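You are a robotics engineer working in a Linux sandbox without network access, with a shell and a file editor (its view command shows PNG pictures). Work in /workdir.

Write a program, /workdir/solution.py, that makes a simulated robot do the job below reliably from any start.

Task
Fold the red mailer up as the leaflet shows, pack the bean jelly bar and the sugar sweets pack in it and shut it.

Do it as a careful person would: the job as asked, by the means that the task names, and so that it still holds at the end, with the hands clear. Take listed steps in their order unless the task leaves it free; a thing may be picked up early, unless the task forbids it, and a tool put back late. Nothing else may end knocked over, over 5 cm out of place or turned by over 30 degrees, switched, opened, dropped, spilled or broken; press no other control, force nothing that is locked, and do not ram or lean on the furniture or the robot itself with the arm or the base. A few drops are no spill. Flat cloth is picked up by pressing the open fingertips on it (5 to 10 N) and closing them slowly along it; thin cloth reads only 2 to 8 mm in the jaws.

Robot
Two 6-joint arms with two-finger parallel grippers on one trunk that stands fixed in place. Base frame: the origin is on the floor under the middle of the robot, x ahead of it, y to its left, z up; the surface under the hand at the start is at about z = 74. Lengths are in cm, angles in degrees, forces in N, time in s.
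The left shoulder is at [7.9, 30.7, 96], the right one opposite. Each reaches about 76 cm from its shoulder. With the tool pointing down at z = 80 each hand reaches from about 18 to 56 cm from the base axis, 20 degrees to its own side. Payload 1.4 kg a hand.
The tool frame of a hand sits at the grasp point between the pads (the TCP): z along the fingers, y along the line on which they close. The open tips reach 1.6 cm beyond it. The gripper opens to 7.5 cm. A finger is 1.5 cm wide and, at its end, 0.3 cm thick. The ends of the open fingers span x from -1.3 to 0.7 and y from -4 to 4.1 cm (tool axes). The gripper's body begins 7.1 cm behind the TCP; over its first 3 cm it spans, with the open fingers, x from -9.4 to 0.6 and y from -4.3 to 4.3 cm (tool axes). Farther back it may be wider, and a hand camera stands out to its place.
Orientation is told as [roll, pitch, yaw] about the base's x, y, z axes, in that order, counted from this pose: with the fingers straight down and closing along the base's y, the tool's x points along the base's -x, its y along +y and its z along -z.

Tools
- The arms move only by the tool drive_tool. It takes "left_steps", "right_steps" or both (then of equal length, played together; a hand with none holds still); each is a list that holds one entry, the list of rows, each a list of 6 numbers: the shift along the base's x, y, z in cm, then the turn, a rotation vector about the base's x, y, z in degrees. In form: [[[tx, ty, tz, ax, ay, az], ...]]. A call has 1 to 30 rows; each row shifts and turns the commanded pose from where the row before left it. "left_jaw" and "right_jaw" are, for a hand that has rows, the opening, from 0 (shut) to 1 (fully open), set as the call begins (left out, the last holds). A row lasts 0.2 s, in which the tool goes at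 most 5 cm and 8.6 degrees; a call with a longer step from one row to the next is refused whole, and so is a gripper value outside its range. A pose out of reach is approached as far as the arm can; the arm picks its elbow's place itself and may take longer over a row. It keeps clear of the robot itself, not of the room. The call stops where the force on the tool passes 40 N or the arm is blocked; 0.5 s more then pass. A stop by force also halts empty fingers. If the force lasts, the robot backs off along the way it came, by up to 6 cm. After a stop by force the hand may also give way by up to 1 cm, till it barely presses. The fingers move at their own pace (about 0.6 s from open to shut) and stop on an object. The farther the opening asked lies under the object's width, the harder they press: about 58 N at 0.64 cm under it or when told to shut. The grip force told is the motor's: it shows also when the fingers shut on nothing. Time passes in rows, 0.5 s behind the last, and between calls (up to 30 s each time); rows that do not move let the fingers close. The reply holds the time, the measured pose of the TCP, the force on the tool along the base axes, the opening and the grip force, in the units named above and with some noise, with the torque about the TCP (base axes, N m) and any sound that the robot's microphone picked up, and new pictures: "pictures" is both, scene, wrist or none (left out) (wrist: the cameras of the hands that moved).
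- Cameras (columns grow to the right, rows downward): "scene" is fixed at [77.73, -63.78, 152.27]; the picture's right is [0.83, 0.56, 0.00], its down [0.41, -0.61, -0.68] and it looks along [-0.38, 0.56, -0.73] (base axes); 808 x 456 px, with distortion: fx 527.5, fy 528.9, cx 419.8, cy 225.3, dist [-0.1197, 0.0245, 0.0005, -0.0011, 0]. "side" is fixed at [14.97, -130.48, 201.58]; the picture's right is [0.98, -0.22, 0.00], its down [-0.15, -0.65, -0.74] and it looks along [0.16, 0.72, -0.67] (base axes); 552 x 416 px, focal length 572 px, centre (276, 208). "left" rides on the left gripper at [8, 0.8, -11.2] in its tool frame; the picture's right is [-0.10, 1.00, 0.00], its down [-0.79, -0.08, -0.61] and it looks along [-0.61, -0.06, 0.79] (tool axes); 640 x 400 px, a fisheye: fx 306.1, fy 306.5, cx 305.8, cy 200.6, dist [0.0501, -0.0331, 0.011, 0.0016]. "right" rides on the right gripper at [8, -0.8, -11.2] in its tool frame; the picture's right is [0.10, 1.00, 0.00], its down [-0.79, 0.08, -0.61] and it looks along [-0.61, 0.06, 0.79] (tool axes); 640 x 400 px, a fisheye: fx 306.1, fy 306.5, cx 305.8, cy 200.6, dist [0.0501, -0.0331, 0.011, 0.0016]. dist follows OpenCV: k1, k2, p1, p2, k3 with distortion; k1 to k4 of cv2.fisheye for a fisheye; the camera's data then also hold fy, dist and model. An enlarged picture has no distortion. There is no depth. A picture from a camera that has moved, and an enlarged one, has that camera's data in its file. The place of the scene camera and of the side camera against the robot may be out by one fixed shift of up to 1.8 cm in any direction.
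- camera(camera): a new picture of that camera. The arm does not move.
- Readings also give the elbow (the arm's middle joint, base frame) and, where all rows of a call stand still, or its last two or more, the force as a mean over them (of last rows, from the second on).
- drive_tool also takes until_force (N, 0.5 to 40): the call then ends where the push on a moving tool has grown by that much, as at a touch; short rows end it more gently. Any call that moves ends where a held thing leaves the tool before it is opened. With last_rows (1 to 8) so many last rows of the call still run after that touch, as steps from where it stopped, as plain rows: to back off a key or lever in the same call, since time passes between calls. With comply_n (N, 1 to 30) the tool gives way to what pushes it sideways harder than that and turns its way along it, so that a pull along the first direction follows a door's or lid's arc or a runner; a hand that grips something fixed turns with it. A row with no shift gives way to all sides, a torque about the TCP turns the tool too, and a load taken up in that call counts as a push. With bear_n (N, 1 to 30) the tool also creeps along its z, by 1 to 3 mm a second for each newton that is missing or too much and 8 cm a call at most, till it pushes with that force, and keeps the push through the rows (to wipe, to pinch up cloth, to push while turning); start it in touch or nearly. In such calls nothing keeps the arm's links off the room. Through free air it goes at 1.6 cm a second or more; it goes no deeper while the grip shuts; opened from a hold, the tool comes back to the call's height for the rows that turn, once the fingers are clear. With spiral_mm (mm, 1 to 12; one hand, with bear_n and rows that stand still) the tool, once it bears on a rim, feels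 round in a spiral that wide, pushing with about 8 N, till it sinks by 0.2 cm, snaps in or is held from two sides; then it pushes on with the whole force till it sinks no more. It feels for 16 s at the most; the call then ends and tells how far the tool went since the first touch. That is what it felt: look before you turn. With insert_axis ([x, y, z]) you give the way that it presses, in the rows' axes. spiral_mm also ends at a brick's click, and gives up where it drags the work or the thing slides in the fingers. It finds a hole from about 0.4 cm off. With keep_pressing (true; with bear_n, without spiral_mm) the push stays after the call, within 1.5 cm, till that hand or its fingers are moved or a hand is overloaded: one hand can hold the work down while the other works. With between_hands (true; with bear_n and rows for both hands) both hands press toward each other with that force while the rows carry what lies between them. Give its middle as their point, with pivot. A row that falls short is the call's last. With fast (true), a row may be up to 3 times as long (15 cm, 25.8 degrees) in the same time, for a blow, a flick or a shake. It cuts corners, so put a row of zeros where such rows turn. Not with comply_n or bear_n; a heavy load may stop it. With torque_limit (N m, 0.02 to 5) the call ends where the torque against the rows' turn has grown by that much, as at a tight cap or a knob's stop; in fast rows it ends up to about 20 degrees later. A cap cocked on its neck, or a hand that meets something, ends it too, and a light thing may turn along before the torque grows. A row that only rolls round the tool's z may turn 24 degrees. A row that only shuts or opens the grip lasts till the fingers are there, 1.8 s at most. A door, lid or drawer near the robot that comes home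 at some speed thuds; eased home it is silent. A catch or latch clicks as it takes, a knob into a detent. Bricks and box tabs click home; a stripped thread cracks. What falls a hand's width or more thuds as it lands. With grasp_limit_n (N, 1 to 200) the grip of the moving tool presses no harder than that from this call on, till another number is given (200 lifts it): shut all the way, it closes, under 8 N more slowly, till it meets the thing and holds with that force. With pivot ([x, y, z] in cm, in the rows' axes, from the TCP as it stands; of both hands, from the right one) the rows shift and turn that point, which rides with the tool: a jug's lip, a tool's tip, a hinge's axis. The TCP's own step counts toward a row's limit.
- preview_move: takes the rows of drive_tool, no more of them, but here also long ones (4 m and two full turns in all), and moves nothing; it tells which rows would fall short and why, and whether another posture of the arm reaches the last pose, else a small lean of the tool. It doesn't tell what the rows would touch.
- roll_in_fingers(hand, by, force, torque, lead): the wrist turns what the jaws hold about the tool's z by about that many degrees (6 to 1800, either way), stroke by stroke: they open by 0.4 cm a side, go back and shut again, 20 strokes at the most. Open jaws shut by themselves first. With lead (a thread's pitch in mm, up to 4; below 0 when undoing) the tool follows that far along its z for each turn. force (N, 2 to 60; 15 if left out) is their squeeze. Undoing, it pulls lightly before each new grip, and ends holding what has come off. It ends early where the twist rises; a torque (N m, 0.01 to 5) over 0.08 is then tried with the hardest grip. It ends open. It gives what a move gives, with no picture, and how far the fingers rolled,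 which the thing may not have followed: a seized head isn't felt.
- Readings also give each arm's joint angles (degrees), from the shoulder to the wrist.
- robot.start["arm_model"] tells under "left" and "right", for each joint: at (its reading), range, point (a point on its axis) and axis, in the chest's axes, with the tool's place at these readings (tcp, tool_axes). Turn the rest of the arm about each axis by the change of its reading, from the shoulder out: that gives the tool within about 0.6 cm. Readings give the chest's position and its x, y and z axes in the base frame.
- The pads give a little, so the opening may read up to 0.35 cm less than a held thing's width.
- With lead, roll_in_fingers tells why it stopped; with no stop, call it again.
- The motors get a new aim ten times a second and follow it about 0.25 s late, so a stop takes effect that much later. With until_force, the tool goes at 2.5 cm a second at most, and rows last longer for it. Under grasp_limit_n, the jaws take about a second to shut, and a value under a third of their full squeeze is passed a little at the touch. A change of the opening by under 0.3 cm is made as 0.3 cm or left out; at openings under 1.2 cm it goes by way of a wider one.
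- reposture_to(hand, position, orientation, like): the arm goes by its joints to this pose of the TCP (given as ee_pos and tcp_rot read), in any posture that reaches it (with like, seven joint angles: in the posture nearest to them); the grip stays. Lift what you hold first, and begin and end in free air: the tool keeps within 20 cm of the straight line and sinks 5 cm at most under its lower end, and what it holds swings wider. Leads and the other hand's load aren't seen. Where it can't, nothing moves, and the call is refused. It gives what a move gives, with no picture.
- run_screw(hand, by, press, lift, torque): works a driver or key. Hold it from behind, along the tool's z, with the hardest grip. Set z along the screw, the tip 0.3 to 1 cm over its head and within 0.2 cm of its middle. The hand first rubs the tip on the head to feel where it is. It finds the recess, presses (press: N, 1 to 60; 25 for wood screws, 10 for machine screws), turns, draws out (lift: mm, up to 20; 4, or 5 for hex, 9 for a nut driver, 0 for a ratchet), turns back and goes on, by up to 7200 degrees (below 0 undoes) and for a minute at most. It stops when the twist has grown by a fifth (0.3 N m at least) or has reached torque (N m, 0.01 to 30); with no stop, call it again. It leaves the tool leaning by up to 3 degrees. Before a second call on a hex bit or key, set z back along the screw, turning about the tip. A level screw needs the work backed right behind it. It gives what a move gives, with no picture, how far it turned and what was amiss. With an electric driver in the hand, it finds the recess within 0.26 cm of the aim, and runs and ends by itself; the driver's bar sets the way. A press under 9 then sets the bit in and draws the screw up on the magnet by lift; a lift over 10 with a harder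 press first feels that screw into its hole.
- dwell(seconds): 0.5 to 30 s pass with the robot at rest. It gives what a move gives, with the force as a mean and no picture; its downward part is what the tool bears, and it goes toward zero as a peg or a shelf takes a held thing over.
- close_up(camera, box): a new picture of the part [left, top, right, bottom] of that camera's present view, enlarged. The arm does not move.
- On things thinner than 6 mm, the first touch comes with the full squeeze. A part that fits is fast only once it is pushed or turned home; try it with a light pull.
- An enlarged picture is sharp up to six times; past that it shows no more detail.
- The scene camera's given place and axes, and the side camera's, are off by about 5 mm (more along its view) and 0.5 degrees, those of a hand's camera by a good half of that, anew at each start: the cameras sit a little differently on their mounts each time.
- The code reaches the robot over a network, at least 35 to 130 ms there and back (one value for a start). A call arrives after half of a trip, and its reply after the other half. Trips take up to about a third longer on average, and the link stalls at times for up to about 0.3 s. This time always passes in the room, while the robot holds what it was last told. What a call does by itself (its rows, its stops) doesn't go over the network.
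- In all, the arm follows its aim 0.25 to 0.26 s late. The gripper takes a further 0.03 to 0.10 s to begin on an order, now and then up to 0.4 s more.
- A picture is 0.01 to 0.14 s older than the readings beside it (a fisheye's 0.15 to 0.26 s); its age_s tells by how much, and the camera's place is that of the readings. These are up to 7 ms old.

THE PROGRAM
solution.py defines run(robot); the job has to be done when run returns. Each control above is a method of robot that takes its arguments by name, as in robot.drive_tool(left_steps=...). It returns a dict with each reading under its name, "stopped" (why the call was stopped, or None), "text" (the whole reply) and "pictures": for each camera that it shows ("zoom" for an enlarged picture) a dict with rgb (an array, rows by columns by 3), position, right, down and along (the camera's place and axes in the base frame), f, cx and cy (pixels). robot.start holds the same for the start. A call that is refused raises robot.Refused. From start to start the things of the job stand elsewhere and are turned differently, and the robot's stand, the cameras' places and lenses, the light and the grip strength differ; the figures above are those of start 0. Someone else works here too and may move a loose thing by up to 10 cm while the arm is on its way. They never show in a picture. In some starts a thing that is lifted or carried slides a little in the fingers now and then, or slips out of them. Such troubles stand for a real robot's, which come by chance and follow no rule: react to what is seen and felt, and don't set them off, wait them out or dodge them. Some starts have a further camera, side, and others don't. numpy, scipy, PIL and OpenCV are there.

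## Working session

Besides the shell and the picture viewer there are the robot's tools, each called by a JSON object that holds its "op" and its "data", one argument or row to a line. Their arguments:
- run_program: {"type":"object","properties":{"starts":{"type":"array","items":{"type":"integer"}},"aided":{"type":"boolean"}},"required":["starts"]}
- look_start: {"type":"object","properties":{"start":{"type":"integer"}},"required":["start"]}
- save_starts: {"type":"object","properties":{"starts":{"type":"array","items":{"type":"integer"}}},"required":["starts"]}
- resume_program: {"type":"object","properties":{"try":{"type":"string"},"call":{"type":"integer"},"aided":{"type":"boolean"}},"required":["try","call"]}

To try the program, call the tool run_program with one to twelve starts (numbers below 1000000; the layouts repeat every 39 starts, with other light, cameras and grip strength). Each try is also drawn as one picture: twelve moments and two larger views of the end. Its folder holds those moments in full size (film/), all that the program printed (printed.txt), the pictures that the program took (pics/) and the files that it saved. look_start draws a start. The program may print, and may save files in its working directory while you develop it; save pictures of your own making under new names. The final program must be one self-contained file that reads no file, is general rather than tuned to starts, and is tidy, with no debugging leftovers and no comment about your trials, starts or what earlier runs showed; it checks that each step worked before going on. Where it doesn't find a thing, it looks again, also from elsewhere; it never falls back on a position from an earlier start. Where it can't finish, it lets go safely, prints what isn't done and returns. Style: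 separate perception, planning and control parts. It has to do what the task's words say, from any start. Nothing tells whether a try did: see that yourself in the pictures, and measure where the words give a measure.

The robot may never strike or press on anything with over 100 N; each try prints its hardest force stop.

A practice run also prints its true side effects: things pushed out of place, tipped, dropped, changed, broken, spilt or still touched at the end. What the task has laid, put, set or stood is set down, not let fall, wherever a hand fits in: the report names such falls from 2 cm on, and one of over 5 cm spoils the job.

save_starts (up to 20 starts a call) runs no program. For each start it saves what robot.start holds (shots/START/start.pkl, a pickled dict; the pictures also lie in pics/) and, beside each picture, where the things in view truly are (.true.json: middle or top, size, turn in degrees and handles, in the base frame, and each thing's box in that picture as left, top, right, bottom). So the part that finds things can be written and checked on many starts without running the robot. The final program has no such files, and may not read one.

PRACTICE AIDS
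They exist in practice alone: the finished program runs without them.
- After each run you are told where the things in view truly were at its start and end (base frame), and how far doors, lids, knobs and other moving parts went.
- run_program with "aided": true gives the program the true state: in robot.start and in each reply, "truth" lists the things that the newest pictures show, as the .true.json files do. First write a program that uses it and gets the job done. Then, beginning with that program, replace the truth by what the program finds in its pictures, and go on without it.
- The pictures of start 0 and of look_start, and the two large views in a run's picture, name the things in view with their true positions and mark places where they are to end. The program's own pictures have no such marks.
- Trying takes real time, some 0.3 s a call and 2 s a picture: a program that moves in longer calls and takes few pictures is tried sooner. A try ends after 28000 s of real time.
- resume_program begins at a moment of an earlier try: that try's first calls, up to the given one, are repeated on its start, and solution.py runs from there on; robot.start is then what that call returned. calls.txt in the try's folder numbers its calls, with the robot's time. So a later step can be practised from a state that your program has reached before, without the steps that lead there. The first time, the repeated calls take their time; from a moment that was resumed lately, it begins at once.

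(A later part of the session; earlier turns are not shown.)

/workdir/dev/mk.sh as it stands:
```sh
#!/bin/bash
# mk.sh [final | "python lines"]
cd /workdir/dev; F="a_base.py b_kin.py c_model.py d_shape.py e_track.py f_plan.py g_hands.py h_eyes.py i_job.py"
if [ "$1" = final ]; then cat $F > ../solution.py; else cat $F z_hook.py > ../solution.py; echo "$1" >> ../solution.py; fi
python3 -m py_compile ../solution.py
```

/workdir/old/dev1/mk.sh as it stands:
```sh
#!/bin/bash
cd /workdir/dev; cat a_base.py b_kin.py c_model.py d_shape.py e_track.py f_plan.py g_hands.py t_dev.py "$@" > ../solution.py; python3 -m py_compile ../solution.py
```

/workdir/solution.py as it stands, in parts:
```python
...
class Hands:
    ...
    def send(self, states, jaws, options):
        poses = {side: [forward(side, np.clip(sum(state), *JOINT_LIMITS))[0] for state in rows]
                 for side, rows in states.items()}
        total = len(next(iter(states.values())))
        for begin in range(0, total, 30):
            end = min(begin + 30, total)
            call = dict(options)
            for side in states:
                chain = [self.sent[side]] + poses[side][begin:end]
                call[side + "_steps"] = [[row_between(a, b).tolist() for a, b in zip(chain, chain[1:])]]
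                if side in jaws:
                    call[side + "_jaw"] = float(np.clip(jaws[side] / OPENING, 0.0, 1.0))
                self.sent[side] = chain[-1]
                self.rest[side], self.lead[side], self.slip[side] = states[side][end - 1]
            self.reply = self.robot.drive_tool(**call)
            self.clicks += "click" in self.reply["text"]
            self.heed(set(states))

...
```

{"op": "run_program", "data": {
  "starts": [13,27,0,9],
  "aided": true
}}

```text
start 13: the program ran to its end; ended at 334 s after 289 calls; force stops 1, the hardest at 40 N; side effects: none; picture: runs/083_start13/film.png
truly, at the start (base frame, cm): red mailer middle [35.5, 11.1, 74.1], turned 156.0 degrees; bean jelly bar middle [38.8, 47.3, 74.9], turned 43.0 degrees; red mailer inside top [35.3, 10.8, 74.3], turned 156.0 degrees; sugar sweets pack middle [47.3, -32.5, 74.9], turned 57.0 degrees; red mailer tuck flap middle [23.9, -15.2, 74.1], turned to -0.0 degrees (shut 90.0, open 0.0); red mailer left lid wing middle [38.7, -11.7, 74.1], turned to 0.0 degrees (shut 90.0, open 0.0); red mailer lid middle [27.7, -6.7, 74.1], turned to 0.0 degrees (shut 90.0, open 0.0); red mailer right front ear middle [27.0, 25.4, 74.1], turned to -0.0 degrees (shut 90.0, open 0.0)
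truly, at the end (base frame, cm): red mailer middle [34.6, -6.3, 74.2], turned -43.0 degrees; bean jelly bar middle [38.8, 47.3, 74.9], turned 43.0 degrees; red mailer inside top [34.9, -6.0, 74.3], turned -43.0 degrees; sugar sweets pack middle [44.2, -38.5, 74.9], turned 1.0 degrees; red mailer right front ear middle [37.8, -22.6, 74.2], turned to 0.0 degrees (shut 90.0, open 0.0); red mailer front wall middle [27.9, -13.4, 74.2], turned to 0.0 degrees (shut 90.0, open 0.0); red mailer left lid wing middle [39.2, 16.3, 74.1], turned to -0.0 degrees (shut 90.0, open 0.0); red mailer left back ear middle [31.4, 10.0, 74.2], turned to 0.0 degrees (shut 90.0, open 0.0); red mailer right outer wall middle [44.8, -15.9, 74.1], turned to -0.0 degrees (shut 90.0, open 0.0); red mailer right wall top middle [47.3, -18.3, 74.2], turned to 0.1 degrees (shut 90.0, open 0.0); red mailer right inner wall middle [49.8, -20.6, 74.2], turned to 0.1 degrees (shut 90.0, open 0.0); red mailer left inner wall middle [19.4, 8.1, 74.2], turned to 0.1 degrees (shut 90.0, open 0.0); red mailer left wall top middle [21.9, 5.7, 74.2], turned to 0.1 degrees (shut 90.0, open 0.0); red mailer left outer wall middle [24.4, 3.3, 74.2], turned to 0.0 degrees (shut 90.0, open 0.0); red mailer left front ear middle [18.1, -4.1, 74.2], turned to 0.0 degrees (shut 90.0, open 0.0); red mailer tuck flap middle [54.3, 14.6, 74.2], turned to 0.0 degrees (shut 90.0, open 0.0)
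truly, parts that move: red mailer tuck flap turns from 90 (shut) to 0 (open) degrees: -0 at the start, -0 to -0 on the way, 0 at the end; red mailer left lid wing turns from 90 (shut) to 0 (open) degrees: 0 at the start, 0 to 0 on the way, -0 at the end; red mailer lid turns from 90 (shut) to 0 (open) degrees: 0 at the start, 0 to 0 on the way, 0 at the end; red mailer right front ear turns from 90 (shut) to 0 (open) degrees: -0 at the start, -0 to -0 on the way, 0 at the end; red mailer front wall turns from 90 (shut) to 0 (open) degrees: 0 at the start, 0 to 0 on the way, 0 at the end; red mailer right outer wall turns from 90 (shut) to 0 (open) degrees: 0 at the start, 0 to 0 on the way, -0 at the end; red mailer right wall top turns from 90 (shut) to 0 (open) degrees: 0 at the start, -0.1 to 0.1 on the way, 0.1 at the end; red mailer right inner wall turns from 90 (shut) to 0 (open) degrees: 0 at the start, 0 to 0.1 on the way, 0.1 at the end
Stopped (turn the blank). Not done: fold the front and back walls up, fold the ears in, fold the side walls, pack the sweets, bend the wings and the tuck flap, shut the lid.

start 27: the program ran to its end; ended at 1332 s after 811 calls; force stops 0; side effects: none; picture: runs/083_start27/film.png
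truly, at the start (base frame, cm): red mailer middle [46.8, -2.7, 74.1], turned -52.0 degrees; bean jelly bar middle [56.4, 26.1, 74.9], turned -165.0 degrees; red mailer inside top [47.1, -2.4, 74.3], turned -52.0 degrees; sugar sweets pack middle [54.6, -31.6, 74.9], turned 130.0 degrees; red mailer front wall middle [39.1, -8.7, 74.1], turned to 0.0 degrees (shut 90.0, open 0.0); red mailer left front ear middle [30.9, 2.0, 74.1], turned to -0.0 degrees (shut 90.0, open 0.0); red mailer right front ear middle [47.4, -19.2, 74.1], turned to -0.0 degrees (shut 90.0, open 0.0); red mailer left outer wall middle [38.2, 8.4, 74.1], turned to 0.0 degrees (shut 90.0, open 0.0); red mailer left wall top middle [36.1, 11.1, 74.1], turned to 0.0 degrees (shut 90.0, open 0.0); red mailer right outer wall middle [55.4, -13.7, 74.1], turned to 0.0 degrees (shut 90.0, open 0.0); red mailer left inner wall middle [33.9, 13.8, 74.1], turned to 0.0 degrees (shut 90.0, open 0.0); red mailer right wall top middle [57.5, -16.5, 74.1], turned to 0.0 degrees (shut 90.0, open 0.0); red mailer back wall middle [54.5, 3.4, 74.1], turned to -0.0 degrees (shut 90.0, open 0.0); red mailer right inner wall middle [59.6, -19.2, 74.1], turned to 0.0 degrees (shut 90.0, open 0.0); red mailer left back ear middle [46.1, 13.9, 74.1], turned to 0.0 degrees (shut 90.0, open 0.0); red mailer right back ear middle [62.7, -7.4, 74.1], turned to 0.0 degrees (shut 90.0, open 0.0)
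truly, at the end (base frame, cm): red mailer middle [39.8, -1.9, 74.1], turned -58.0 degrees; bean jelly bar middle [43.0, -0.1, 75.2], turned 119.0 degrees; sugar sweets pack middle [36.5, -2.7, 75.2], turned -62.0 degrees; red mailer left wall top middle [34.2, 7.0, 80.5], turned to 86.2 degrees (shut 90.0, open 0.0); red mailer right wall top middle [45.3, -10.9, 80.4], turned to 91.7 degrees (shut 90.0, open 0.0); red mailer left outer wall middle [34.0, 7.3, 77.3], turned to 89.6 degrees (shut 90.0, open 0.0); red mailer left inner wall middle [34.4, 6.7, 77.4], turned to 93.1 degrees (shut 90.0, open 0.0); red mailer left lid wing middle [34.6, 6.3, 77.9], turned to 89.1 degrees (shut 90.0, open 0.0); red mailer right lid wing middle [44.9, -10.2, 77.9], turned to 89.1 degrees (shut 90.0, open 0.0); red mailer right outer wall middle [45.5, -11.1, 77.3], turned to 89.6 degrees (shut 90.0, open 0.0); red mailer right inner wall middle [45.1, -10.5, 77.3], turned to 87.6 degrees (shut 90.0, open 0.0); red mailer front wall middle [34.1, -5.4, 77.3], turned to 89.2 degrees (shut 90.0, open 0.0); red mailer tuck flap middle [34.3, -5.3, 77.2], turned to 88.7 degrees (shut 90.0, open 0.0); red mailer lid middle [39.8, -1.9, 80.2], turned to 90.9 degrees (shut 90.0, open 0.0); red mailer back wall middle [45.4, 1.6, 77.3], turned to 91.1 degrees (shut 90.0, open 0.0)
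truly, parts that move: red mailer front wall turns from 90 (shut) to 0 (open) degrees: 0 at the start, 0 to 147.4 on the way, 89.2 at the end; red mailer left front ear turns from 90 (shut) to 0 (open) degrees: -0 at the start, -27.1 to 148.7 on the way, 89.6 at the end; red mailer right front ear turns from 90 (shut) to 0 (open) degrees: -0 at the start, -27.1 to 152 on the way, 89.6 at the end; red mailer left outer wall turns from 90 (shut) to 0 (open) degrees: 0 at the start, 0 to 90.4 on the way, 89.6 at the end; red mailer left wall top turns from 90 (shut) to 0 (open) degrees: 0 at the start, -0.2 to 98.5 on the way, 86.2 at the end; red mailer right outer wall turns from 90 (shut) to 0 (open) degrees: 0 at the start, 0 to 92.1 on the way, 89.6 at the end; red mailer left inner wall turns from 90 (shut) to 0 (open) degrees: 0 at the start, 0 to 109.4 on the way, 93.1 at the end; red mailer right wall top turns from 90 (shut) to 0 (open) degrees: 0 at the start, 0 to 99.5 on the way, 91.7 at the end
The mailer is folded, packed and shut.

start 0: the program ran to its end; ended at 1316 s after 808 calls; force stops 0; side effects: none; picture: runs/083_start0/film.png
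truly, at the start (base frame, cm): red mailer middle [33.7, -12.4, 74.1], turned -80.0 degrees; bean jelly bar middle [48.9, 19.3, 74.9], turned 72.0 degrees; red mailer inside top [34.1, -12.3, 74.3], turned -80.0 degrees; sugar sweets pack middle [55.3, -33.0, 74.9], turned 94.0 degrees; red mailer right inner wall middle [37.3, -33.0, 74.1], turned to 0.0 degrees (shut 90.0, open 0.0); red mailer right front ear middle [26.5, -27.4, 74.1], turned to -0.0 degrees (shut 90.0, open 0.0); red mailer right wall top middle [36.7, -29.6, 74.1], turned to 0.0 degrees (shut 90.0, open 0.0); red mailer right outer wall middle [36.1, -26.2, 74.1], turned to 0.0 degrees (shut 90.0, open 0.0); red mailer left inner wall middle [30.0, 8.2, 74.1], turned to 0.0 degrees (shut 90.0, open 0.0); red mailer left wall top middle [30.6, 4.8, 74.1], turned to 0.0 degrees (shut 90.0, open 0.0); red mailer right back ear middle [45.5, -24.0, 74.1], turned to 0.0 degrees (shut 90.0, open 0.0); red mailer left outer wall middle [31.2, 1.4, 74.1], turned to 0.0 degrees (shut 90.0, open 0.0); red mailer left back ear middle [40.9, 2.5, 74.1], turned to 0.0 degrees (shut 90.0, open 0.0); red mailer front wall middle [24.0, -14.1, 74.1], turned to 0.0 degrees (shut 90.0, open 0.0)
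truly, at the end (base frame, cm): red mailer middle [40.5, -1.9, 74.1], turned -58.0 degrees; bean jelly bar middle [42.9, 0.2, 75.2], turned -60.0 degrees; red mailer inside top [40.8, -1.7, 74.3], turned -58.0 degrees; sugar sweets pack middle [37.3, -2.6, 75.2], turned -61.0 degrees; red mailer left wall top middle [34.9, 7.0, 80.5], turned to 85.8 degrees (shut 90.0, open 0.0); red mailer left back ear middle [38.0, 8.9, 77.1], turned to 89.6 degrees (shut 90.0, open 0.0); red mailer right wall top middle [46.0, -10.9, 80.5], turned to 87.5 degrees (shut 90.0, open 0.0); red mailer left outer wall middle [34.8, 7.3, 77.3], turned to 89.6 degrees (shut 90.0, open 0.0); red mailer left inner wall middle [35.1, 6.7, 77.4], turned to 93.5 degrees (shut 90.0, open 0.0); red mailer left lid wing middle [35.3, 6.3, 77.9], turned to 89.1 degrees (shut 90.0, open 0.0); red mailer right outer wall middle [46.2, -11.2, 77.3], turned to 89.6 degrees (shut 90.0, open 0.0); red mailer right lid wing middle [45.5, -10.0, 77.9], turned to 94.2 degrees (shut 90.0, open 0.0); red mailer left front ear middle [31.8, 5.1, 77.2], turned to 89.6 degrees (shut 90.0, open 0.0); red mailer right inner wall middle [45.8, -10.5, 77.4], turned to 91.9 degrees (shut 90.0, open 0.0); red mailer front wall middle [34.8, -5.4, 77.3], turned to 89.3 degrees (shut 90.0, open 0.0); red mailer tuck flap middle [35.0, -5.3, 77.2], turned to 88.6 degrees (shut 90.0, open 0.0)
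truly, parts that move: red mailer right inner wall turns from 90 (shut) to 0 (open) degrees: 0 at the start, -0.1 to 110.8 on the way, 91.9 at the end; red mailer right front ear turns from 90 (shut) to 0 (open) degrees: -0 at the start, -26.2 to 151.4 on the way, 89.6 at the end; red mailer right wall top turns from 90 (shut) to 0 (open) degrees: 0 at the start, -0.1 to 98.8 on the way, 87.5 at the end; red mailer right outer wall turns from 90 (shut) to 0 (open) degrees: 0 at the start, 0 to 90.9 on the way, 89.6 at the end; red mailer left inner wall turns from 90 (shut) to 0 (open) degrees: 0 at the start, 0 to 110.9 on the way, 93.5 at the end; red mailer left wall top turns from 90 (shut) to 0 (open) degrees: 0 at the start, 0 to 98.6 on the way, 85.8 at the end; red mailer right back ear turns from 90 (shut) to 0 (open) degrees: 0 at the start, 0 to 141.8 on the way, 89.6 at the end; red mailer left outer wall turns from 90 (shut) to 0 (open) degrees: 0 at the start, 0 to 90.4 on the way, 89.6 at the end
The mailer is folded, packed and shut.

start 9: the program ran to its end; ended at 1322 s after 796 calls; force stops 0; side effects: none; picture: runs/083_start9/film.png
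truly, at the start (base frame, cm): red mailer middle [38.7, -14.6, 74.1], turned -65.0 degrees; bean jelly bar middle [49.0, 28.7, 74.9], turned -178.0 degrees; red mailer inside top [39.0, -14.5, 74.3], turned -65.0 degrees; sugar sweets pack middle [38.6, -44.0, 74.9], turned -160.0 degrees; red mailer right front ear middle [35.5, -30.9, 74.1], turned to -0.0 degrees (shut 90.0, open 0.0); red mailer front wall middle [29.8, -18.7, 74.1], turned to 0.0 degrees (shut 90.0, open 0.0); red mailer right outer wall middle [44.5, -27.4, 74.1], turned to 0.0 degrees (shut 90.0, open 0.0); red mailer right wall top middle [45.9, -30.6, 74.1], turned to 0.0 degrees (shut 90.0, open 0.0); red mailer right inner wall middle [47.4, -33.7, 74.1], turned to 0.0 degrees (shut 90.0, open 0.0); red mailer right back ear middle [53.1, -22.9, 74.1], turned to 0.0 degrees (shut 90.0, open 0.0); red mailer back wall middle [47.6, -10.6, 74.1], turned to -0.0 degrees (shut 90.0, open 0.0); red mailer left front ear middle [24.3, -6.4, 74.1], turned to -0.0 degrees (shut 90.0, open 0.0); red mailer left outer wall middle [32.9, -1.9, 74.1], turned to 0.0 degrees (shut 90.0, open 0.0); red mailer left wall top middle [31.4, 1.3, 74.1], turned to 0.0 degrees (shut 90.0, open 0.0); red mailer left back ear middle [41.9, 1.6, 74.1], turned to 0.0 degrees (shut 90.0, open 0.0); red mailer right lid wing middle [61.5, -17.5, 74.1], turned to 0.0 degrees (shut 90.0, open 0.0)
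truly, at the end (base frame, cm): red mailer middle [40.8, -1.4, 74.1], turned -60.0 degrees; bean jelly bar middle [43.7, 0.2, 75.2], turned 117.0 degrees; red mailer inside top [41.1, -1.2, 74.3], turned -60.0 degrees; sugar sweets pack middle [37.6, -1.5, 75.2], turned -64.0 degrees; red mailer left wall top middle [35.5, 7.7, 80.5], turned to 87.0 degrees (shut 90.0, open 0.0); red mailer right front ear middle [42.8, -12.3, 77.2], turned to 89.6 degrees (shut 90.0, open 0.0); red mailer left back ear middle [38.6, 9.5, 77.1], turned to 89.6 degrees (shut 90.0, open 0.0); red mailer right wall top middle [46.0, -10.5, 80.5], turned to 82.2 degrees (shut 90.0, open 0.0); red mailer left outer wall middle [35.3, 8.0, 77.3], turned to 89.6 degrees (shut 90.0, open 0.0); red mailer left inner wall middle [35.7, 7.4, 77.4], turned to 92.4 degrees (shut 90.0, open 0.0); red mailer left lid wing middle [35.8, 7.0, 77.9], turned to 89.1 degrees (shut 90.0, open 0.0); red mailer left front ear middle [32.3, 5.9, 77.2], turned to 89.6 degrees (shut 90.0, open 0.0); red mailer right outer wall middle [46.2, -10.8, 77.3], turned to 89.6 degrees (shut 90.0, open 0.0); red mailer right lid wing middle [45.6, -9.7, 77.9], turned to 92.1 degrees (shut 90.0, open 0.0); red mailer right inner wall middle [45.9, -10.2, 77.4], turned to 97.1 degrees (shut 90.0, open 0.0); red mailer front wall middle [35.0, -4.7, 77.3], turned to 89.2 degrees (shut 90.0, open 0.0)
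truly, parts that move: red mailer right front ear turns from 90 (shut) to 0 (open) degrees: -0 at the start, -25.8 to 150.8 on the way, 89.6 at the end; red mailer front wall turns from 90 (shut) to 0 (open) degrees: 0 at the start, -0.1 to 147 on the way, 89.2 at the end; red mailer right outer wall turns from 90 (shut) to 0 (open) degrees: 0 at the start, 0 to 92.6 on the way, 89.6 at the end; red mailer right wall top turns from 90 (shut) to 0 (open) degrees: 0 at the start, 0 to 99.8 on the way, 82.2 at the end; red mailer right inner wall turns from 90 (shut) to 0 (open) degrees: 0 at the start, -1.9 to 108.4 on the way, 97.1 at the end; red mailer right back ear turns from 90 (shut) to 0 (open) degrees: 0 at the start, 0 to 143 on the way, 89.6 at the end; red mailer back wall turns from 90 (shut) to 0 (open) degrees: -0 at the start, -0 to 129.7 on the way, 91.1 at the end; red mailer left front ear turns from 90 (shut) to 0 (open) degrees: -0 at the start, -25.8 to 147.2 on the way, 89.6 at the end
The mailer is folded, packed and shut.
```

```bash
cd /workdir; dev/mk.sh final; cp solution.py bak/083/solution_final.py; cut -c1-220 runs/083_start13/log.txt | head -90
```

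```text
[4] 0s survey:1734 [34.9, 11.1, -113.6] off -  m0.95/0.06 2s 
[21] 31s tune_arms:1745<survey:1738 [35.7, 11.1, -114.0] off [0.2, -0.1, -0.3]  m0.77/0.00 0s 
  [33] bean scene 0.87 [39.2, 47.7, 41.5] true [38.8, 47.3, 74.9] 43.0 0 
  [34] suga scene 0.86 [47.4, -33.1, 57.0] true [47.3, -32.5, 74.9] 57.0 0 
== [34] set the sugar sweets pack aside #0
  [36] suga right 0.85 [47.2, -32.9, 55.5] true [47.3, -32.5, 74.9] 57.0 0 
  [46] suga right 0.88 [44.0, -39.0, 1.5] true [44.2, -38.5, 74.9] 1.0 0 
== [47] bend the back crease #0
== [47] turn the blank #0
[52] 79s drag:1843<logged:2419 [35.7, 11.2, -113.9] off [0.2, 0.0, -0.2]  m0.87/0.03 1s 
[61] 91s drag:1855<logged:2419 [38.1, 6.5, -114.4] off [0.2, -0.1, -0.2]  m0.91/0.03 1s 
== [61] turn the blank #1
[66] 93s drag:1843<logged:2419 [38.1, 6.6, -114.4] off [0.2, 0.0, -0.3]  m0.93/0.02 1s 
[75] 107s drag:1855<logged:2419 [36.1, 6.3, -81.9] off [0.1, -0.1, 0.0]  m0.87/0.03 1s 
== [75] turn the blank #2
[80] 110s drag:1843<logged:2419 [36.1, 6.4, -82.0] off [0.1, -0.0, -0.2]  m0.92/0.02 1s 
[89] 123s drag:1855<logged:2419 [35.2, 8.2, -59.5] off [-0.0, -0.3, -0.3]  m0.90/0.03 1s 
== [89] turn the blank #3
[94] 126s drag:1843<logged:2419 [35.2, 8.2, -59.5] off [-0.0, -0.3, -0.3]  m0.93/0.02 1s 
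[103] 136s drag:1855<logged:2419 [34.1, 5.7, -60.5] off [-0.1, -0.3, -0.4]  m0.93/0.02 1s 
== [103] turn the blank #4
[108] 139s drag:1843<logged:2419 [34.1, 5.7, -60.5] off [-0.1, -0.3, -0.3]  m0.92/0.02 1s 
[117] 151s drag:1855<logged:2419 [33.7, 3.8, -30.1] off [-0.1, -0.4, -0.3]  m0.93/0.02 0s 
== [117] turn the blank #5
[122] 154s drag:1843<logged:2419 [33.6, 3.8, -30.2] off [-0.2, -0.4, -0.3]  m0.94/0.02 0s 
[132] 169s drag:1855<logged:2419 [25.4, -0.7, -3.4] off [-0.0, -0.4, -0.1]  m0.84/0.03 1s 
== [132] turn the blank #6
[137] 172s drag:1843<logged:2419 [25.5, -0.7, -3.4] off [0.0, -0.4, -0.1]  m0.88/0.03 1s 
[146] 183s drag:1855<logged:2419 [27.8, 0.5, -10.3] off [0.1, -0.5, -0.3]  m0.91/0.03 1s 
== [146] turn the blank #7
[151] 185s drag:1843<logged:2419 [27.8, 0.6, -10.3] off [0.1, -0.5, -0.3]  m0.91/0.03 1s 
[160] 196s drag:1855<logged:2419 [30.9, 1.1, -10.6] off [0.1, -0.4, -0.2]  m0.92/0.02 1s 
== [160] turn the blank #8
[165] 198s drag:1843<logged:2419 [30.8, 1.1, -10.6] off [0.1, -0.4, -0.3]  m0.92/0.02 1s 
[174] 211s drag:1855<logged:2419 [32.0, -1.7, 25.9] off [0.1, -0.5, -0.1]  m0.94/0.02 1s 
== [174] turn the blank #9
[179] 214s drag:1843<logged:2419 [31.9, -1.7, 25.9] off [0.1, -0.4, -0.2]  m0.95/0.02 1s 
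  [183] ! stopped in row 14 (left hand): the force on the tool passed its limit at 40 N (the readings are from after the stop); the commanded pose is now the measured one drag:1849<logged:2419
  [183] MISHAP stopped in row 14 (left hand): the force on the tool passed its limit at 40 N (the readings are from after the stop); the commanded pose is now the measured one drag:1849<logged:2419<_hpersist:2420
[196] 233s _hpersist:2420<line_up:1860 [32.9, -2.4, 33.8] off [0.2, -0.6, -0.1]  m0.95/0.03 1s 
== [196] turn the blank #10
[201] 237s drag:1843<logged:2419 [32.8, -2.3, 33.7] off [0.2, -0.5, -0.2]  m0.95/0.02 1s 
[210] 249s drag:1855<logged:2419 [35.0, -6.3, 44.3] off [0.3, -0.6, -0.1]  m0.92/0.02 1s 
== [210] turn the blank #11
[215] 251s drag:1843<logged:2419 [35.0, -6.2, 44.3] off [0.3, -0.5, -0.1]  m0.94/0.02 1s 
[224] 264s drag:1855<logged:2419 [34.6, -6.6, 46.8] off [0.4, -0.5, -0.1]  m0.91/0.02 1s 
== [224] turn the blank #12
[229] 266s drag:1843<logged:2419 [34.6, -6.5, 46.9] off [0.4, -0.5, -0.0]  m0.93/0.02 1s 
[238] 279s drag:1855<logged:2419 [35.1, -6.9, 45.2] off [0.5, -0.6, -0.1]  m0.93/0.02 1s 
== [238] turn the blank #13
[243] 281s drag:1843<logged:2419 [35.1, -6.9, 45.2] off [0.5, -0.6, -0.1]  m0.93/0.02 1s 
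[252] 293s drag:1855<logged:2419 [35.2, -6.8, 46.3] off [0.7, -0.5, 0.1]  m0.92/0.02 1s 
== [252] turn the blank #14
[257] 296s drag:1843<logged:2419 [35.2, -6.8, 46.2] off [0.6, -0.5, 0.1]  m0.94/0.02 1s 
[266] 308s drag:1855<logged:2419 [35.0, -6.9, 48.2] off [0.8, -0.6, 0.2]  m0.93/0.02 1s 
== [266] turn the blank #15
[271] 310s drag:1843<logged:2419 [34.9, -6.9, 48.2] off [0.7, -0.5, 0.0]  m0.93/0.02 1s 
[280] 322s drag:1855<logged:2419 [35.4, -6.8, 46.7] off [0.8, -0.6, -0.1]  m0.93/0.02 1s 
END 289 calls 334.0 s; real 422 cpu 39
```

View /workdir/runs/083_start27/film.png

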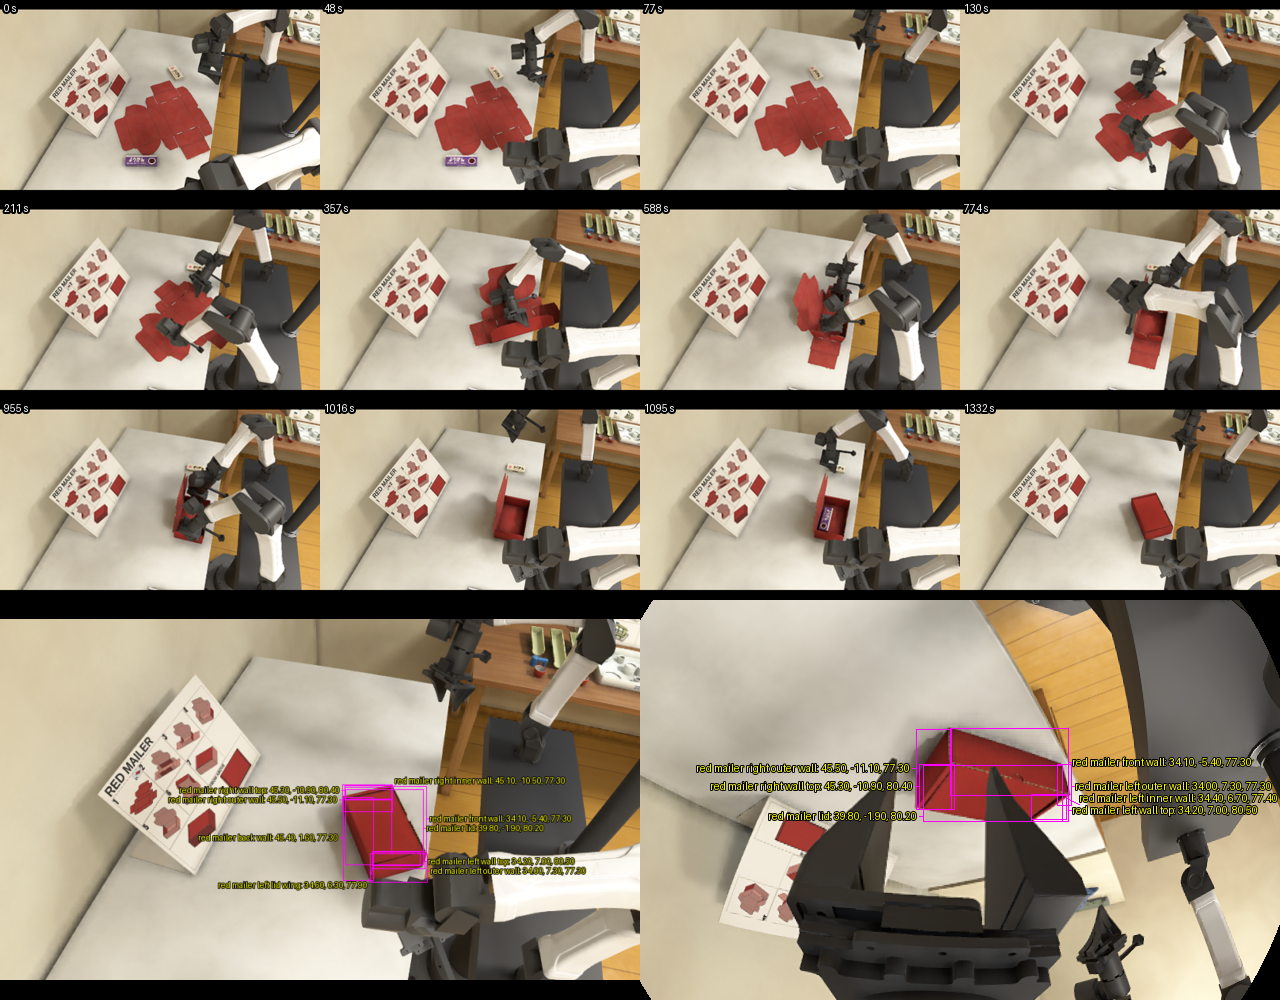

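```bash
cd /workdir; grep -E 'drag:18(48|49|50|51|52|47)' runs/083_start13/where.txt | sed -E 's/<logged.*_hpersist:[0-9]*//; s/drive_tool//' | cut -c1-200 | awk 'NR<=70'; sed -n 1845,1852p solution.py
```

```text
53 81.8   drag:1847 l6 p[33.1, 24.4, 76.3] F[-1, 1, 1] g0.0 r6 p[33.2, -12.9, 76.7] F[0, 0, 1] g0.0
54 82.7   drag:1848 r2 p[33.1, -13.0, 76.5] F[-1, 0, 0] g0.0
55 83.7   drag:1848 r2 p[33.2, -12.9, 76.6] F[-1, 0, 0] g0.0
56 88.4   drag:1849 l20 p[36.4, 18.9, 75.7] F[-4, 4, 8] g0.0 r20 p[36.5, -19.2, 75.9] F[-2, 2, 6] g0.0
57 90.8   drag:1851 l9 p[36.4, 19.1, 83.7] F[0, 0, -1] g0.0 r9 p[36.4, -19.2, 84.0] F[0, 0, -2] g0.0
67 95.7   drag:1847 l5 p[43.9, 17.0, 76.2] F[0, -1, 3] g0.0 r5 p[26.6, -14.0, 76.8] F[1, 0, 1] g0.0
68 96.7   drag:1848 l2 p[43.8, 16.9, 76.0] F[1, 0, 1] g0.0
69 97.6   drag:1848 l2 p[43.9, 17.0, 76.1] F[-3, 1, 0] g0.0
70 104.3   drag:1849 l30 p[28.1, 15.6, 75.6] F[4, 0, 4] g0.0 r30 p[46.1, -15.0, 76.1] F[-5, -2, 4] g0.0
71 106.7   drag:1851 l9 p[28.0, 15.8, 83.6] F[0, 0, -2] g0.0 r9 p[46.0, -15.1, 83.9] F[-2, -2, -2] g0.0
81 112.3   drag:1847 l5 p[43.8, 13.9, 76.3] F[0, 0, 2] g0.0 r5 p[27.4, -15.8, 76.7] F[0, -1, 2] g0.0
82 113.2   drag:1848 r2 p[27.5, -15.6, 76.6] F[-2, 0, 2] g0.0
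83 114.2   drag:1848 l2 p[43.8, 13.8, 76.2] F[-1, 0, 2] g0.0 r2 p[27.5, -15.6, 76.6] F[-2, -1, 0] g0.0
84 120.8   drag:1849 l29 p[28.3, 12.4, 75.6] F[4, -1, 3] g0.0 r29 p[46.3, -15.6, 76.0] F[-2, -1, 4] g0.0
85 123.2   drag:1851 l9 p[28.2, 12.4, 83.6] F[0, 1, -2] g0.0 r9 p[46.1, -15.7, 83.9] F[0, 0, -1] g0.0
95 128.3   drag:1847 l5 p[38.1, 22.4, 76.2] F[1, 0, 1] g0.0 r5 p[38.2, -12.1, 76.8] F[0, 0, 1] g0.0
96 129.3   drag:1848 l2 p[37.9, 22.2, 76.1] F[-1, 1, 1] g0.0
97 130.3   drag:1848 l2 p[37.8, 22.1, 76.1] F[0, 0, -1] g0.0
98 134.2   drag:1849 l16 p[36.5, 18.7, 75.7] F[4, 3, 2] g0.0 r16 p[36.2, -16.0, 76.0] F[2, 3, 4] g0.0
99 136.4   drag:1851 l8 p[36.5, 18.8, 83.6] F[1, 1, -2] g0.0 r8 p[36.2, -16.0, 84.0] F[0, 1, -3] g0.0
109 141.3   drag:1847 l5 p[46.1, 17.5, 76.2] F[0, 0, 2] g0.0 r5 p[32.0, -7.3, 76.9] F[0, 0, 2] g0.0
110 142.3   drag:1848 l2 p[46.0, 17.5, 76.2] F[0, -1, 1] g0.0 r2 p[32.0, -7.3, 76.7] F[-1, -2, 1] g0.0
111 143.2   drag:1848 l2 p[45.9, 17.4, 76.2] F[-1, 1, 1] g0.0 r2 p[32.1, -7.4, 76.6] F[-2, -2, 1] g0.0
112 149.0   drag:1849 l25 p[27.7, 16.9, 75.7] F[4, 0, 3] g0.0 r25 p[42.2, -7.8, 76.2] F[-5, -1, 5] g0.0
113 151.4   drag:1851 l9 p[27.7, 17.1, 83.6] F[0, -1, -2] g0.0 r9 p[42.3, -7.9, 83.9] F[-1, 0, -1] g0.0
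123 156.7   drag:1847 l5 p[48.2, 18.6, 76.1] F[3, -2, 0] g0.0 r5 p[29.4, -14.9, 76.6] F[0, 1, 4] g0.0
124 157.6   drag:1848 l2 p[48.2, 18.6, 76.1] F[-1, 0, 2] g0.0 r2 p[29.4, -15.0, 76.6] F[1, 0, 1] g0.0
125 158.6   drag:1848 l2 p[48.2, 18.6, 76.1] F[-2, 0, 0] g0.0
126 165.3   drag:1849 l30 p[27.2, 17.8, 75.6] F[4, 1, 3] g0.0 r30 p[41.9, -17.0, 75.5] F[-10, -4, 9] g0.0
127 166.1   drag:1849 l1 p[27.2, 17.8, 75.6] F[3, 0, 3] g0.0 r1 p[41.9, -17.0, 75.5] F[-9, -4, 8] g0.0
128 168.9   drag:1851 l11 p[27.2, 17.9, 83.6] F[0, 0, -2] g0.0 r11 p[41.8, -17.1, 83.4] F[0, 0, -2] g0.0
138 174.0   drag:1847 l5 p[31.1, 15.4, 76.2] F[-1, 1, 2] g0.0 r5 p[31.2, -19.6, 76.6] F[-1, 0, 1] g0.0
139 175.0   drag:1848 l2 p[31.1, 15.4, 76.0] F[-3, 0, 0] g0.0 r2 p[31.3, -19.8, 76.6] F[0, 1, 1] g0.0
140 176.0   drag:1848 l2 p[31.3, 15.3, 76.1] F[0, 0, 0] g0.0
141 179.9   drag:1849 l16 p[37.1, 16.3, 75.6] F[-5, 0, 5] g0.0 r16 p[32.1, -19.9, 75.6] F[-9, -2, 10] g0.0
142 182.8   drag:1851 l11 p[37.0, 16.3, 83.6] F[0, 0, -3] g0.0 r11 p[32.1, -19.8, 83.6] F[2, 1, -2] g0.0
152 187.7   drag:1847 l5 p[33.2, 16.9, 76.1] F[0, 0, 2] g0.0 r5 p[33.5, -15.0, 76.8] F[0, 0, 2] g0.0
153 188.7   drag:1848 l2 p[33.2, 16.9, 76.0] F[-2, 1, 1] g0.0
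154 189.7   drag:1848 l2 p[33.6, 16.7, 76.3] F[1, 0, 0] g0.0
155 193.6   drag:1849 l16 p[37.2, 17.4, 75.7] F[-5, 1, 2] g0.0 r16 p[37.0, -14.5, 76.1] F[-5, -1, 4] g0.0
156 196.0   drag:1851 l9 p[37.3, 17.6, 83.7] F[0, 0, -2] g0.0 r9 p[37.0, -14.7, 84.1] F[0, 0, -1] g0.0
166 201.1   drag:1847 l5 p[43.7, 14.5, 76.2] F[2, 0, 2] g0.0 r5 p[28.4, -13.2, 76.8] F[0, -1, 2] g0.0
167 202.0   drag:1848 l2 p[43.6, 14.4, 76.0] F[-5, 1, 0] g0.0
168 203.0   drag:1848 l2 p[44.0, 14.1, 76.2] F[-3, 1, 1] g0.0
169 208.6   drag:1849 l24 p[29.1, 14.5, 75.6] F[3, 1, 4] g0.0 r24 p[44.8, -12.8, 76.1] F[-5, -2, 5] g0.0
170 211.0   drag:1851 l9 p[29.0, 14.7, 83.6] F[1, -1, -2] g0.0 r9 p[44.7, -12.9, 83.9] F[1, 1, -1] g0.0
180 216.1   drag:1847 l5 p[41.8, 18.5, 76.1] F[0, 0, 1] g0.0 r5 p[33.5, -9.9, 76.7] F[-1, -1, 1] g0.0
181 217.1   drag:1848 l2 p[41.8, 18.4, 76.0] F[0, -1, 0] g0.0 r2 p[33.6, -10.0, 76.6] F[-1, -1, 0] g0.0
182 218.1   drag:1848 l2 p[41.6, 18.3, 76.0] F[-1, 1, 1] g0.0 r2 p[33.6, -10.0, 76.6] F[0, -1, 0] g0.0
183 221.5   drag:1849 l25 p[37.6, 19.0, 75.5] F[0, 0, 0] g0.0 r25 p[36.2, -10.4, 76.2] F[2, 2, 1] g0.0
202 239.5   drag:1847 l5 p[41.7, 20.2, 76.4] F[-1, 0, 2] g0.0 r5 p[34.7, -11.4, 77.4] F[1, 1, 1] g0.0
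203 240.4   drag:1848 l2 p[41.2, 20.4, 76.1] F[1, 0, 0] g0.0 r2 p[34.6, -11.2, 76.9] F[-2, -1, 2] g0.0
204 241.4   drag:1848 l2 p[41.5, 20.5, 76.1] F[2, -2, 0] g0.0
205 246.7   drag:1849 l23 p[38.3, 16.8, 75.6] F[-4, 2, 5] g0.0 r23 p[46.3, -15.2, 76.1] F[-4, -1, 1] g0.0
206 248.7   drag:1851 l7 p[38.4, 16.5, 83.7] F[0, 0, -2] g0.0 r7 p[46.4, -15.5, 84.5] F[0, 0, -3] g0.0
216 254.0   drag:1847 l5 p[41.4, 17.6, 76.3] F[-1, 0, 1] g0.0 r5 p[37.1, -15.8, 77.2] F[-2, 0, 2] g0.0
217 255.0   drag:1848 l2 p[41.4, 17.8, 76.3] F[1, -1, 1] g0.0 r2 p[36.9, -15.7, 76.7] F[-3, 0, 1] g0.0
218 255.9   drag:1848 r2 p[37.3, -15.5, 76.7] F[-1, -1, 1] g0.0
219 261.5   drag:1849 l24 p[41.3, 17.0, 75.6] F[-4, 2, 3] g0.0 r24 p[45.9, -16.0, 76.2] F[-3, -1, 1] g0.0
220 263.7   drag:1851 l8 p[41.4, 17.0, 83.4] F[0, 0, -2] g0.0 r8 p[46.0, -16.4, 84.7] F[0, 0, -2] g0.0
230 269.0   drag:1847 l5 p[40.4, 17.4, 76.4] F[-1, -1, 2] g0.0 r5 p[36.9, -14.8, 77.3] F[-1, 0, 2] g0.0
231 270.0   drag:1848 l2 p[40.0, 17.7, 76.1] F[-2, 0, 1] g0.0 r2 p[36.7, -14.8, 76.8] F[-1, 0, 1] g0.0
232 271.0   drag:1848 l2 p[40.1, 17.8, 76.1] F[0, -1, 1] g0.0 r2 p[36.9, -14.8, 76.7] F[-2, -1, 1] g0.0
233 276.5   drag:1849 l24 p[41.5, 17.3, 75.6] F[-5, 0, 3] g0.0 r24 p[45.1, -15.0, 76.2] F[-4, -1, 0] g0.0
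234 278.7   drag:1851 l8 p[41.6, 17.1, 83.8] F[0, 0, -1] g0.0 r8 p[45.3, -15.4, 84.8] F[0, 0, -2] g0.0
244 283.9   drag:1847 l5 p[41.0, 17.0, 76.5] F[0, 1, 1] g0.0 r5 p[37.1, -16.3, 77.3] F[1, 0, 2] g0.0
245 284.9   drag:1848 l2 p[40.8, 17.2, 76.1] F[0, -1, 1] g0.0 r2 p[36.9, -16.3, 76.7] F[-2, -1, 0] g0.0
246 285.9   drag:1848 l2 p[40.8, 17.2, 76.1] F[-1, 0, 0] g0.0
247 291.2   drag:1849 l23 p[40.6, 17.5, 75.6] F[-5, 1, 4] g0.0 r23 p[45.4, -15.8, 76.2] F[-3, 0, 1] g0.0
248 293.4   drag:1851 l8 p[40.7, 17.4, 83.7] F[0, 0, -1] g0.0 r8 p[45.5, -16.0, 84.7] F[1, 0, -1] g0.0
            if all(np.linalg.norm(self.hands.miss(side, routes[side][0].raised(8.0))) < 3.0 for side in SIDES):
                break
        self.hands.move({side: [routes[side][0].raised(z) for z in (6.0, 0.7)] for side in SIDES}, 2.0, hold=1)
        self.hands.settle(*SIDES)
        self.hands.move(routes, 1.2, hold=2)
        ends = {side: Goal(self.hands.pose(side)) for side in SIDES}
        self.hands.move({side: [end.giving(-5.0 * EZ), end, end.raised(8.0)] for side, end in ends.items()}, 2.0, hold=1)
        turn = turns[-1] - turns[0]
```

View /workdir/runs/083_start13/film.png

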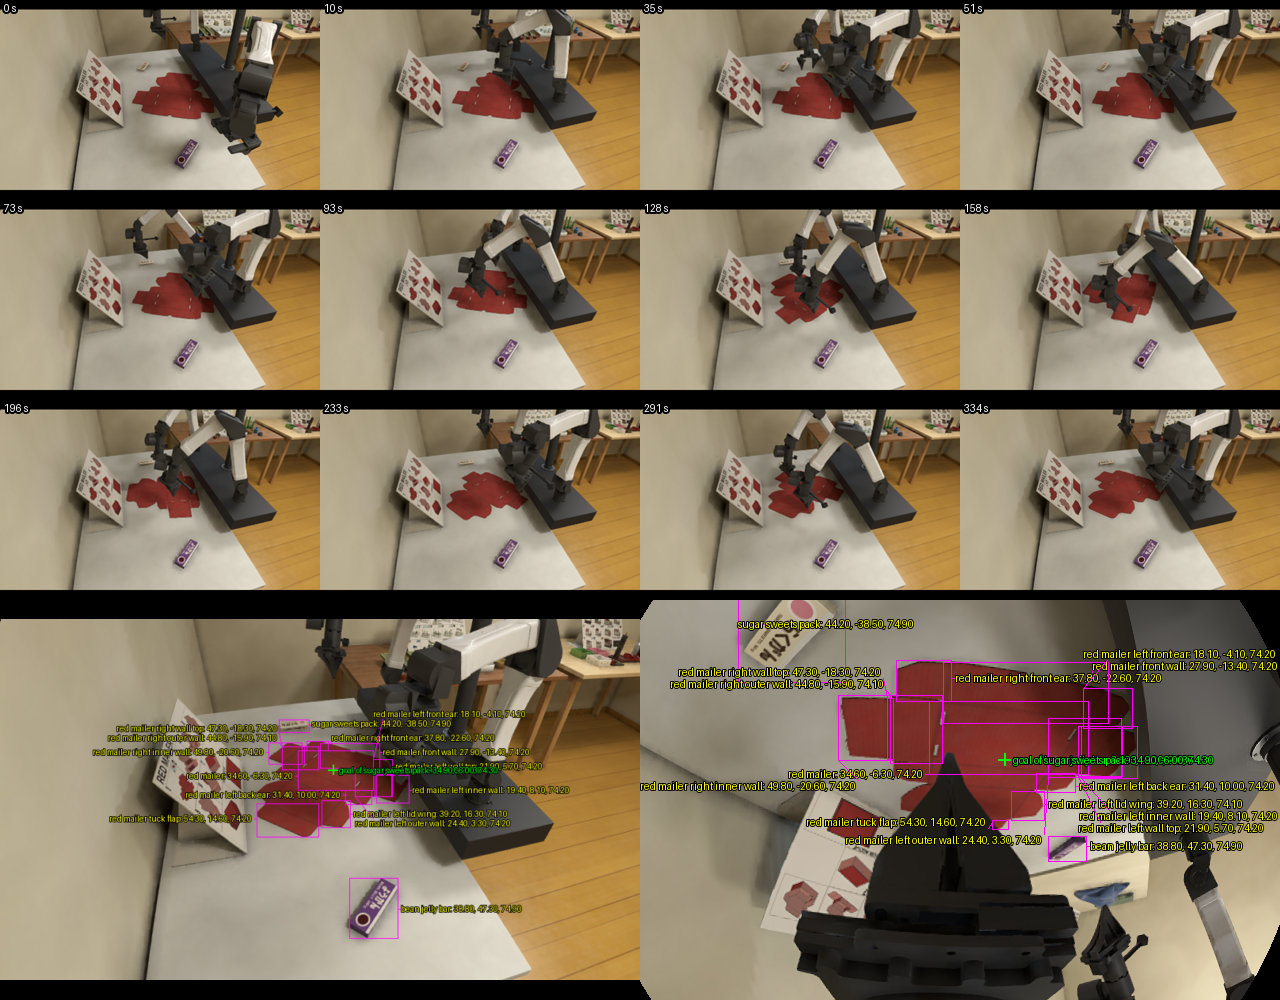

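```bash
cd /workdir; grep -E 'drag:' runs/081_start13/log.txt | awk 'NR%2==0' | cut -c1-110; for r in 083_start27 083_start0 083_start9 080_start20 080_start35 081_start0; do echo $r $(grep -c 'turn the blank' runs/$r/log.txt); done; grep -l 'force on the tool' runs/0[78]*/log.txt; grep -h 'force on the tool' runs/0[78]*/log.txt | sed -E 's/\(the readings.*measured one//' | cut -c1-170
```

```text
[61] 91s drag:1853<logged:2423 [38.2, 6.3, -114.4] off [0.3, -0.1, -0.1]  m0.91/0.03 1s 
[73] 105s drag:1853<logged:2423 [36.6, 6.5, -82.1] off [0.1, -0.1, -0.2]  m0.87/0.03 1s 
[87] 121s drag:1853<logged:2423 [35.5, 7.5, -58.4] off [-0.1, -0.2, -0.3]  m0.90/0.03 1s 
[99] 132s drag:1853<logged:2423 [34.1, 5.3, -59.3] off [-0.1, -0.3, -0.3]  m0.93/0.02 1s 
[113] 147s drag:1853<logged:2423 [31.9, 4.3, -24.4] off [-0.1, -0.4, -0.2]  m0.94/0.02 1s 
[127] 163s drag:1853<logged:2423 [29.5, -2.7, 28.3] off [-0.1, -0.4, -0.2]  m0.92/0.02 1s 
[141] 179s drag:1853<logged:2423 [37.8, -7.1, 48.2] off [-0.1, -0.5, -0.3]  m0.92/0.02 1s 
083_start27 2
083_start0 4
083_start9 3
080_start20 3
080_start35 3
081_start0 3
runs/071_start11/log.txt
runs/071_start28/log.txt
runs/071_start35/log.txt
runs/071_start5/log.txt
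runs/075_start5/log.txt
runs/076_start5/log.txt
runs/077_start5/log.txt
runs/083_start13/log.txt
  [136] ! stopped in row 8 (right hand): the force on the tool passed its limit at 54 N  raise_floor:1837<logged:2347
  [137] MISHAP stopped in row 8 (right hand): the force on the tool passed its limit at 54 N  raise_floor:1837<logged:2347<_hpersist:2348
  [176] ! stopped in row 8 (right hand): the force on the tool passed its limit at 55 N  raise_floor:1837<logged:2347
  [177] MISHAP stopped in row 8 (right hand): the force on the tool passed its limit at 55 N  raise_floor:1837<logged:2347<_hpersist:2348
  [206] ! stopped in row 8 (right hand): the force on the tool passed its limit at 55 N  raise_floor:1837<logged:2347
  [207] MISHAP stopped in row 8 (right hand): the force on the tool passed its limit at 55 N  raise_floor:1837<logged:2347<_hpersist:2348
  [234] ! stopped in row 8 (right hand): the force on the tool passed its limit at 55 N  raise_floor:1837<logged:2347
  [235] MISHAP stopped in row 8 (right hand): the force on the tool passed its limit at 55 N  raise_floor:1837<logged:2347<_hpersist:2348
  [264] ! stopped in row 9 (right hand): the force on the tool passed its limit at 54 N  raise_floor:1837<logged:2347
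  [265] MISHAP stopped in row 9 (right hand): the force on the tool passed its limit at 54 N  raise_floor:1837<logged:2347<_hpersist:2348
  [161] ! stopped in row 8 (right hand): the force on the tool passed its limit at 43 N  raise_floor:1837<logged:2347
  [162] MISHAP stopped in row 8 (right hand): the force on the tool passed its limit at 43 N  raise_floor:1837<logged:2347<_hpersist:2348
  [201] ! stopped in row 7 (right hand): the force on the tool passed its limit at 40 N  raise_floor:1837<logged:2347
  [202] MISHAP stopped in row 7 (right hand): the force on the tool passed its limit at 40 N  raise_floor:1837<logged:2347<_hpersist:2348
  [263] ! stopped in row 7 (right hand): the force on the tool passed its limit at 40 N  raise_floor:1837<logged:2347
  [264] MISHAP stopped in row 7 (right hand): the force on the tool passed its limit at 40 N  raise_floor:1837<logged:2347<_hpersist:2348
  [291] ! stopped in row 6 (right hand): the force on the tool passed its limit at 40 N  raise_floor:1837<logged:2347
  [292] MISHAP stopped in row 6 (right hand): the force on the tool passed its limit at 40 N  raise_floor:1837<logged:2347<_hpersist:2348
  [139] ! stopped in row 6 (right hand): the force on the tool passed its limit at 41 N  raise_floor:1837<logged:2347
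  [140] MISHAP stopped in row 6 (right hand): the force on the tool passed its limit at 41 N  raise_floor:1837<logged:2347<_hpersist:2348
  [210] ! stopped in row 8 (right hand): the force on the tool passed its limit at 42 N  raise_floor:1837<logged:2347
  [211] MISHAP stopped in row 8 (right hand): the force on the tool passed its limit at 42 N  raise_floor:1837<logged:2347<_hpersist:2348
  [177] ! stopped in row 8 (right hand): the force on the tool passed its limit at 41 N  raise_floor:1837<logged:2347
  [178] MISHAP stopped in row 8 (right hand): the force on the tool passed its limit at 41 N  raise_floor:1837<logged:2347<_hpersist:2348
  [450] ! stopped in row 4 (right hand): the force on the tool passed its limit at 40 N  come_to:1608<roll_side:1996
  [451] MISHAP stopped in row 4 (right hand): the force on the tool passed its limit at 40 N  come_to:1608<roll_side:1996<logged:2347
  [483] ! stopped in row 4 (right hand): the force on the tool passed its limit at 49 N  come_to:1608<roll_side:1996
  [484] MISHAP stopped in row 4 (right hand): the force on the tool passed its limit at 49 N  come_to:1608<roll_side:1996<logged:2347
  [516] ! stopped in row 4 (right hand): the force on the tool passed its limit at 45 N  come_to:1608<roll_side:1996
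  [517] MISHAP stopped in row 4 (right hand): the force on the tool passed its limit at 45 N  come_to:1608<roll_side:1996<logged:2347
  [456] ! stopped in row 4 (right hand): the force on the tool passed its limit at 50 N  come_to:1613<roll_side:1995
  [457] MISHAP stopped in row 4 (right hand): the force on the tool passed its limit at 50 N  come_to:1613<roll_side:1995<logged:2347
  [513] ! stopped in row 4 (right hand): the force on the tool passed its limit at 59 N  come_to:1613<roll_side:1995
  [514] MISHAP stopped in row 4 (right hand): the force on the tool passed its limit at 59 N  come_to:1613<roll_side:1995<logged:2347
  [571] ! stopped in row 4 (right hand): the force on the tool passed its limit at 65 N  come_to:1613<roll_side:1995
  [572] MISHAP stopped in row 4 (right hand): the force on the tool passed its limit at 65 N  come_to:1613<roll_side:1995<logged:2347
  [452] ! stopped in row 3 (right hand): the force on the tool passed its limit at 43 N  roll_side:2005<logged:2347
  [453] MISHAP stopped in row 3 (right hand): the force on the tool passed its limit at 43 N  roll_side:2005<logged:2347<_hpersist:2348
  [511] ! stopped in row 3 (right hand): the force on the tool passed its limit at 46 N  roll_side:2026<fold_side:2057
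  [512] MISHAP stopped in row 3 (right hand): the force on the tool passed its limit at 46 N  roll_side:2026<fold_side:2057<logged:2371
  [183] ! stopped in row 14 (left hand): the force on the tool passed its limit at 40 N  drag:1849<logged:2419
  [183] MISHAP stopped in row 14 (left hand): the force on the tool passed its limit at 40 N  drag:1849<logged:2419<_hpersist:2420
```

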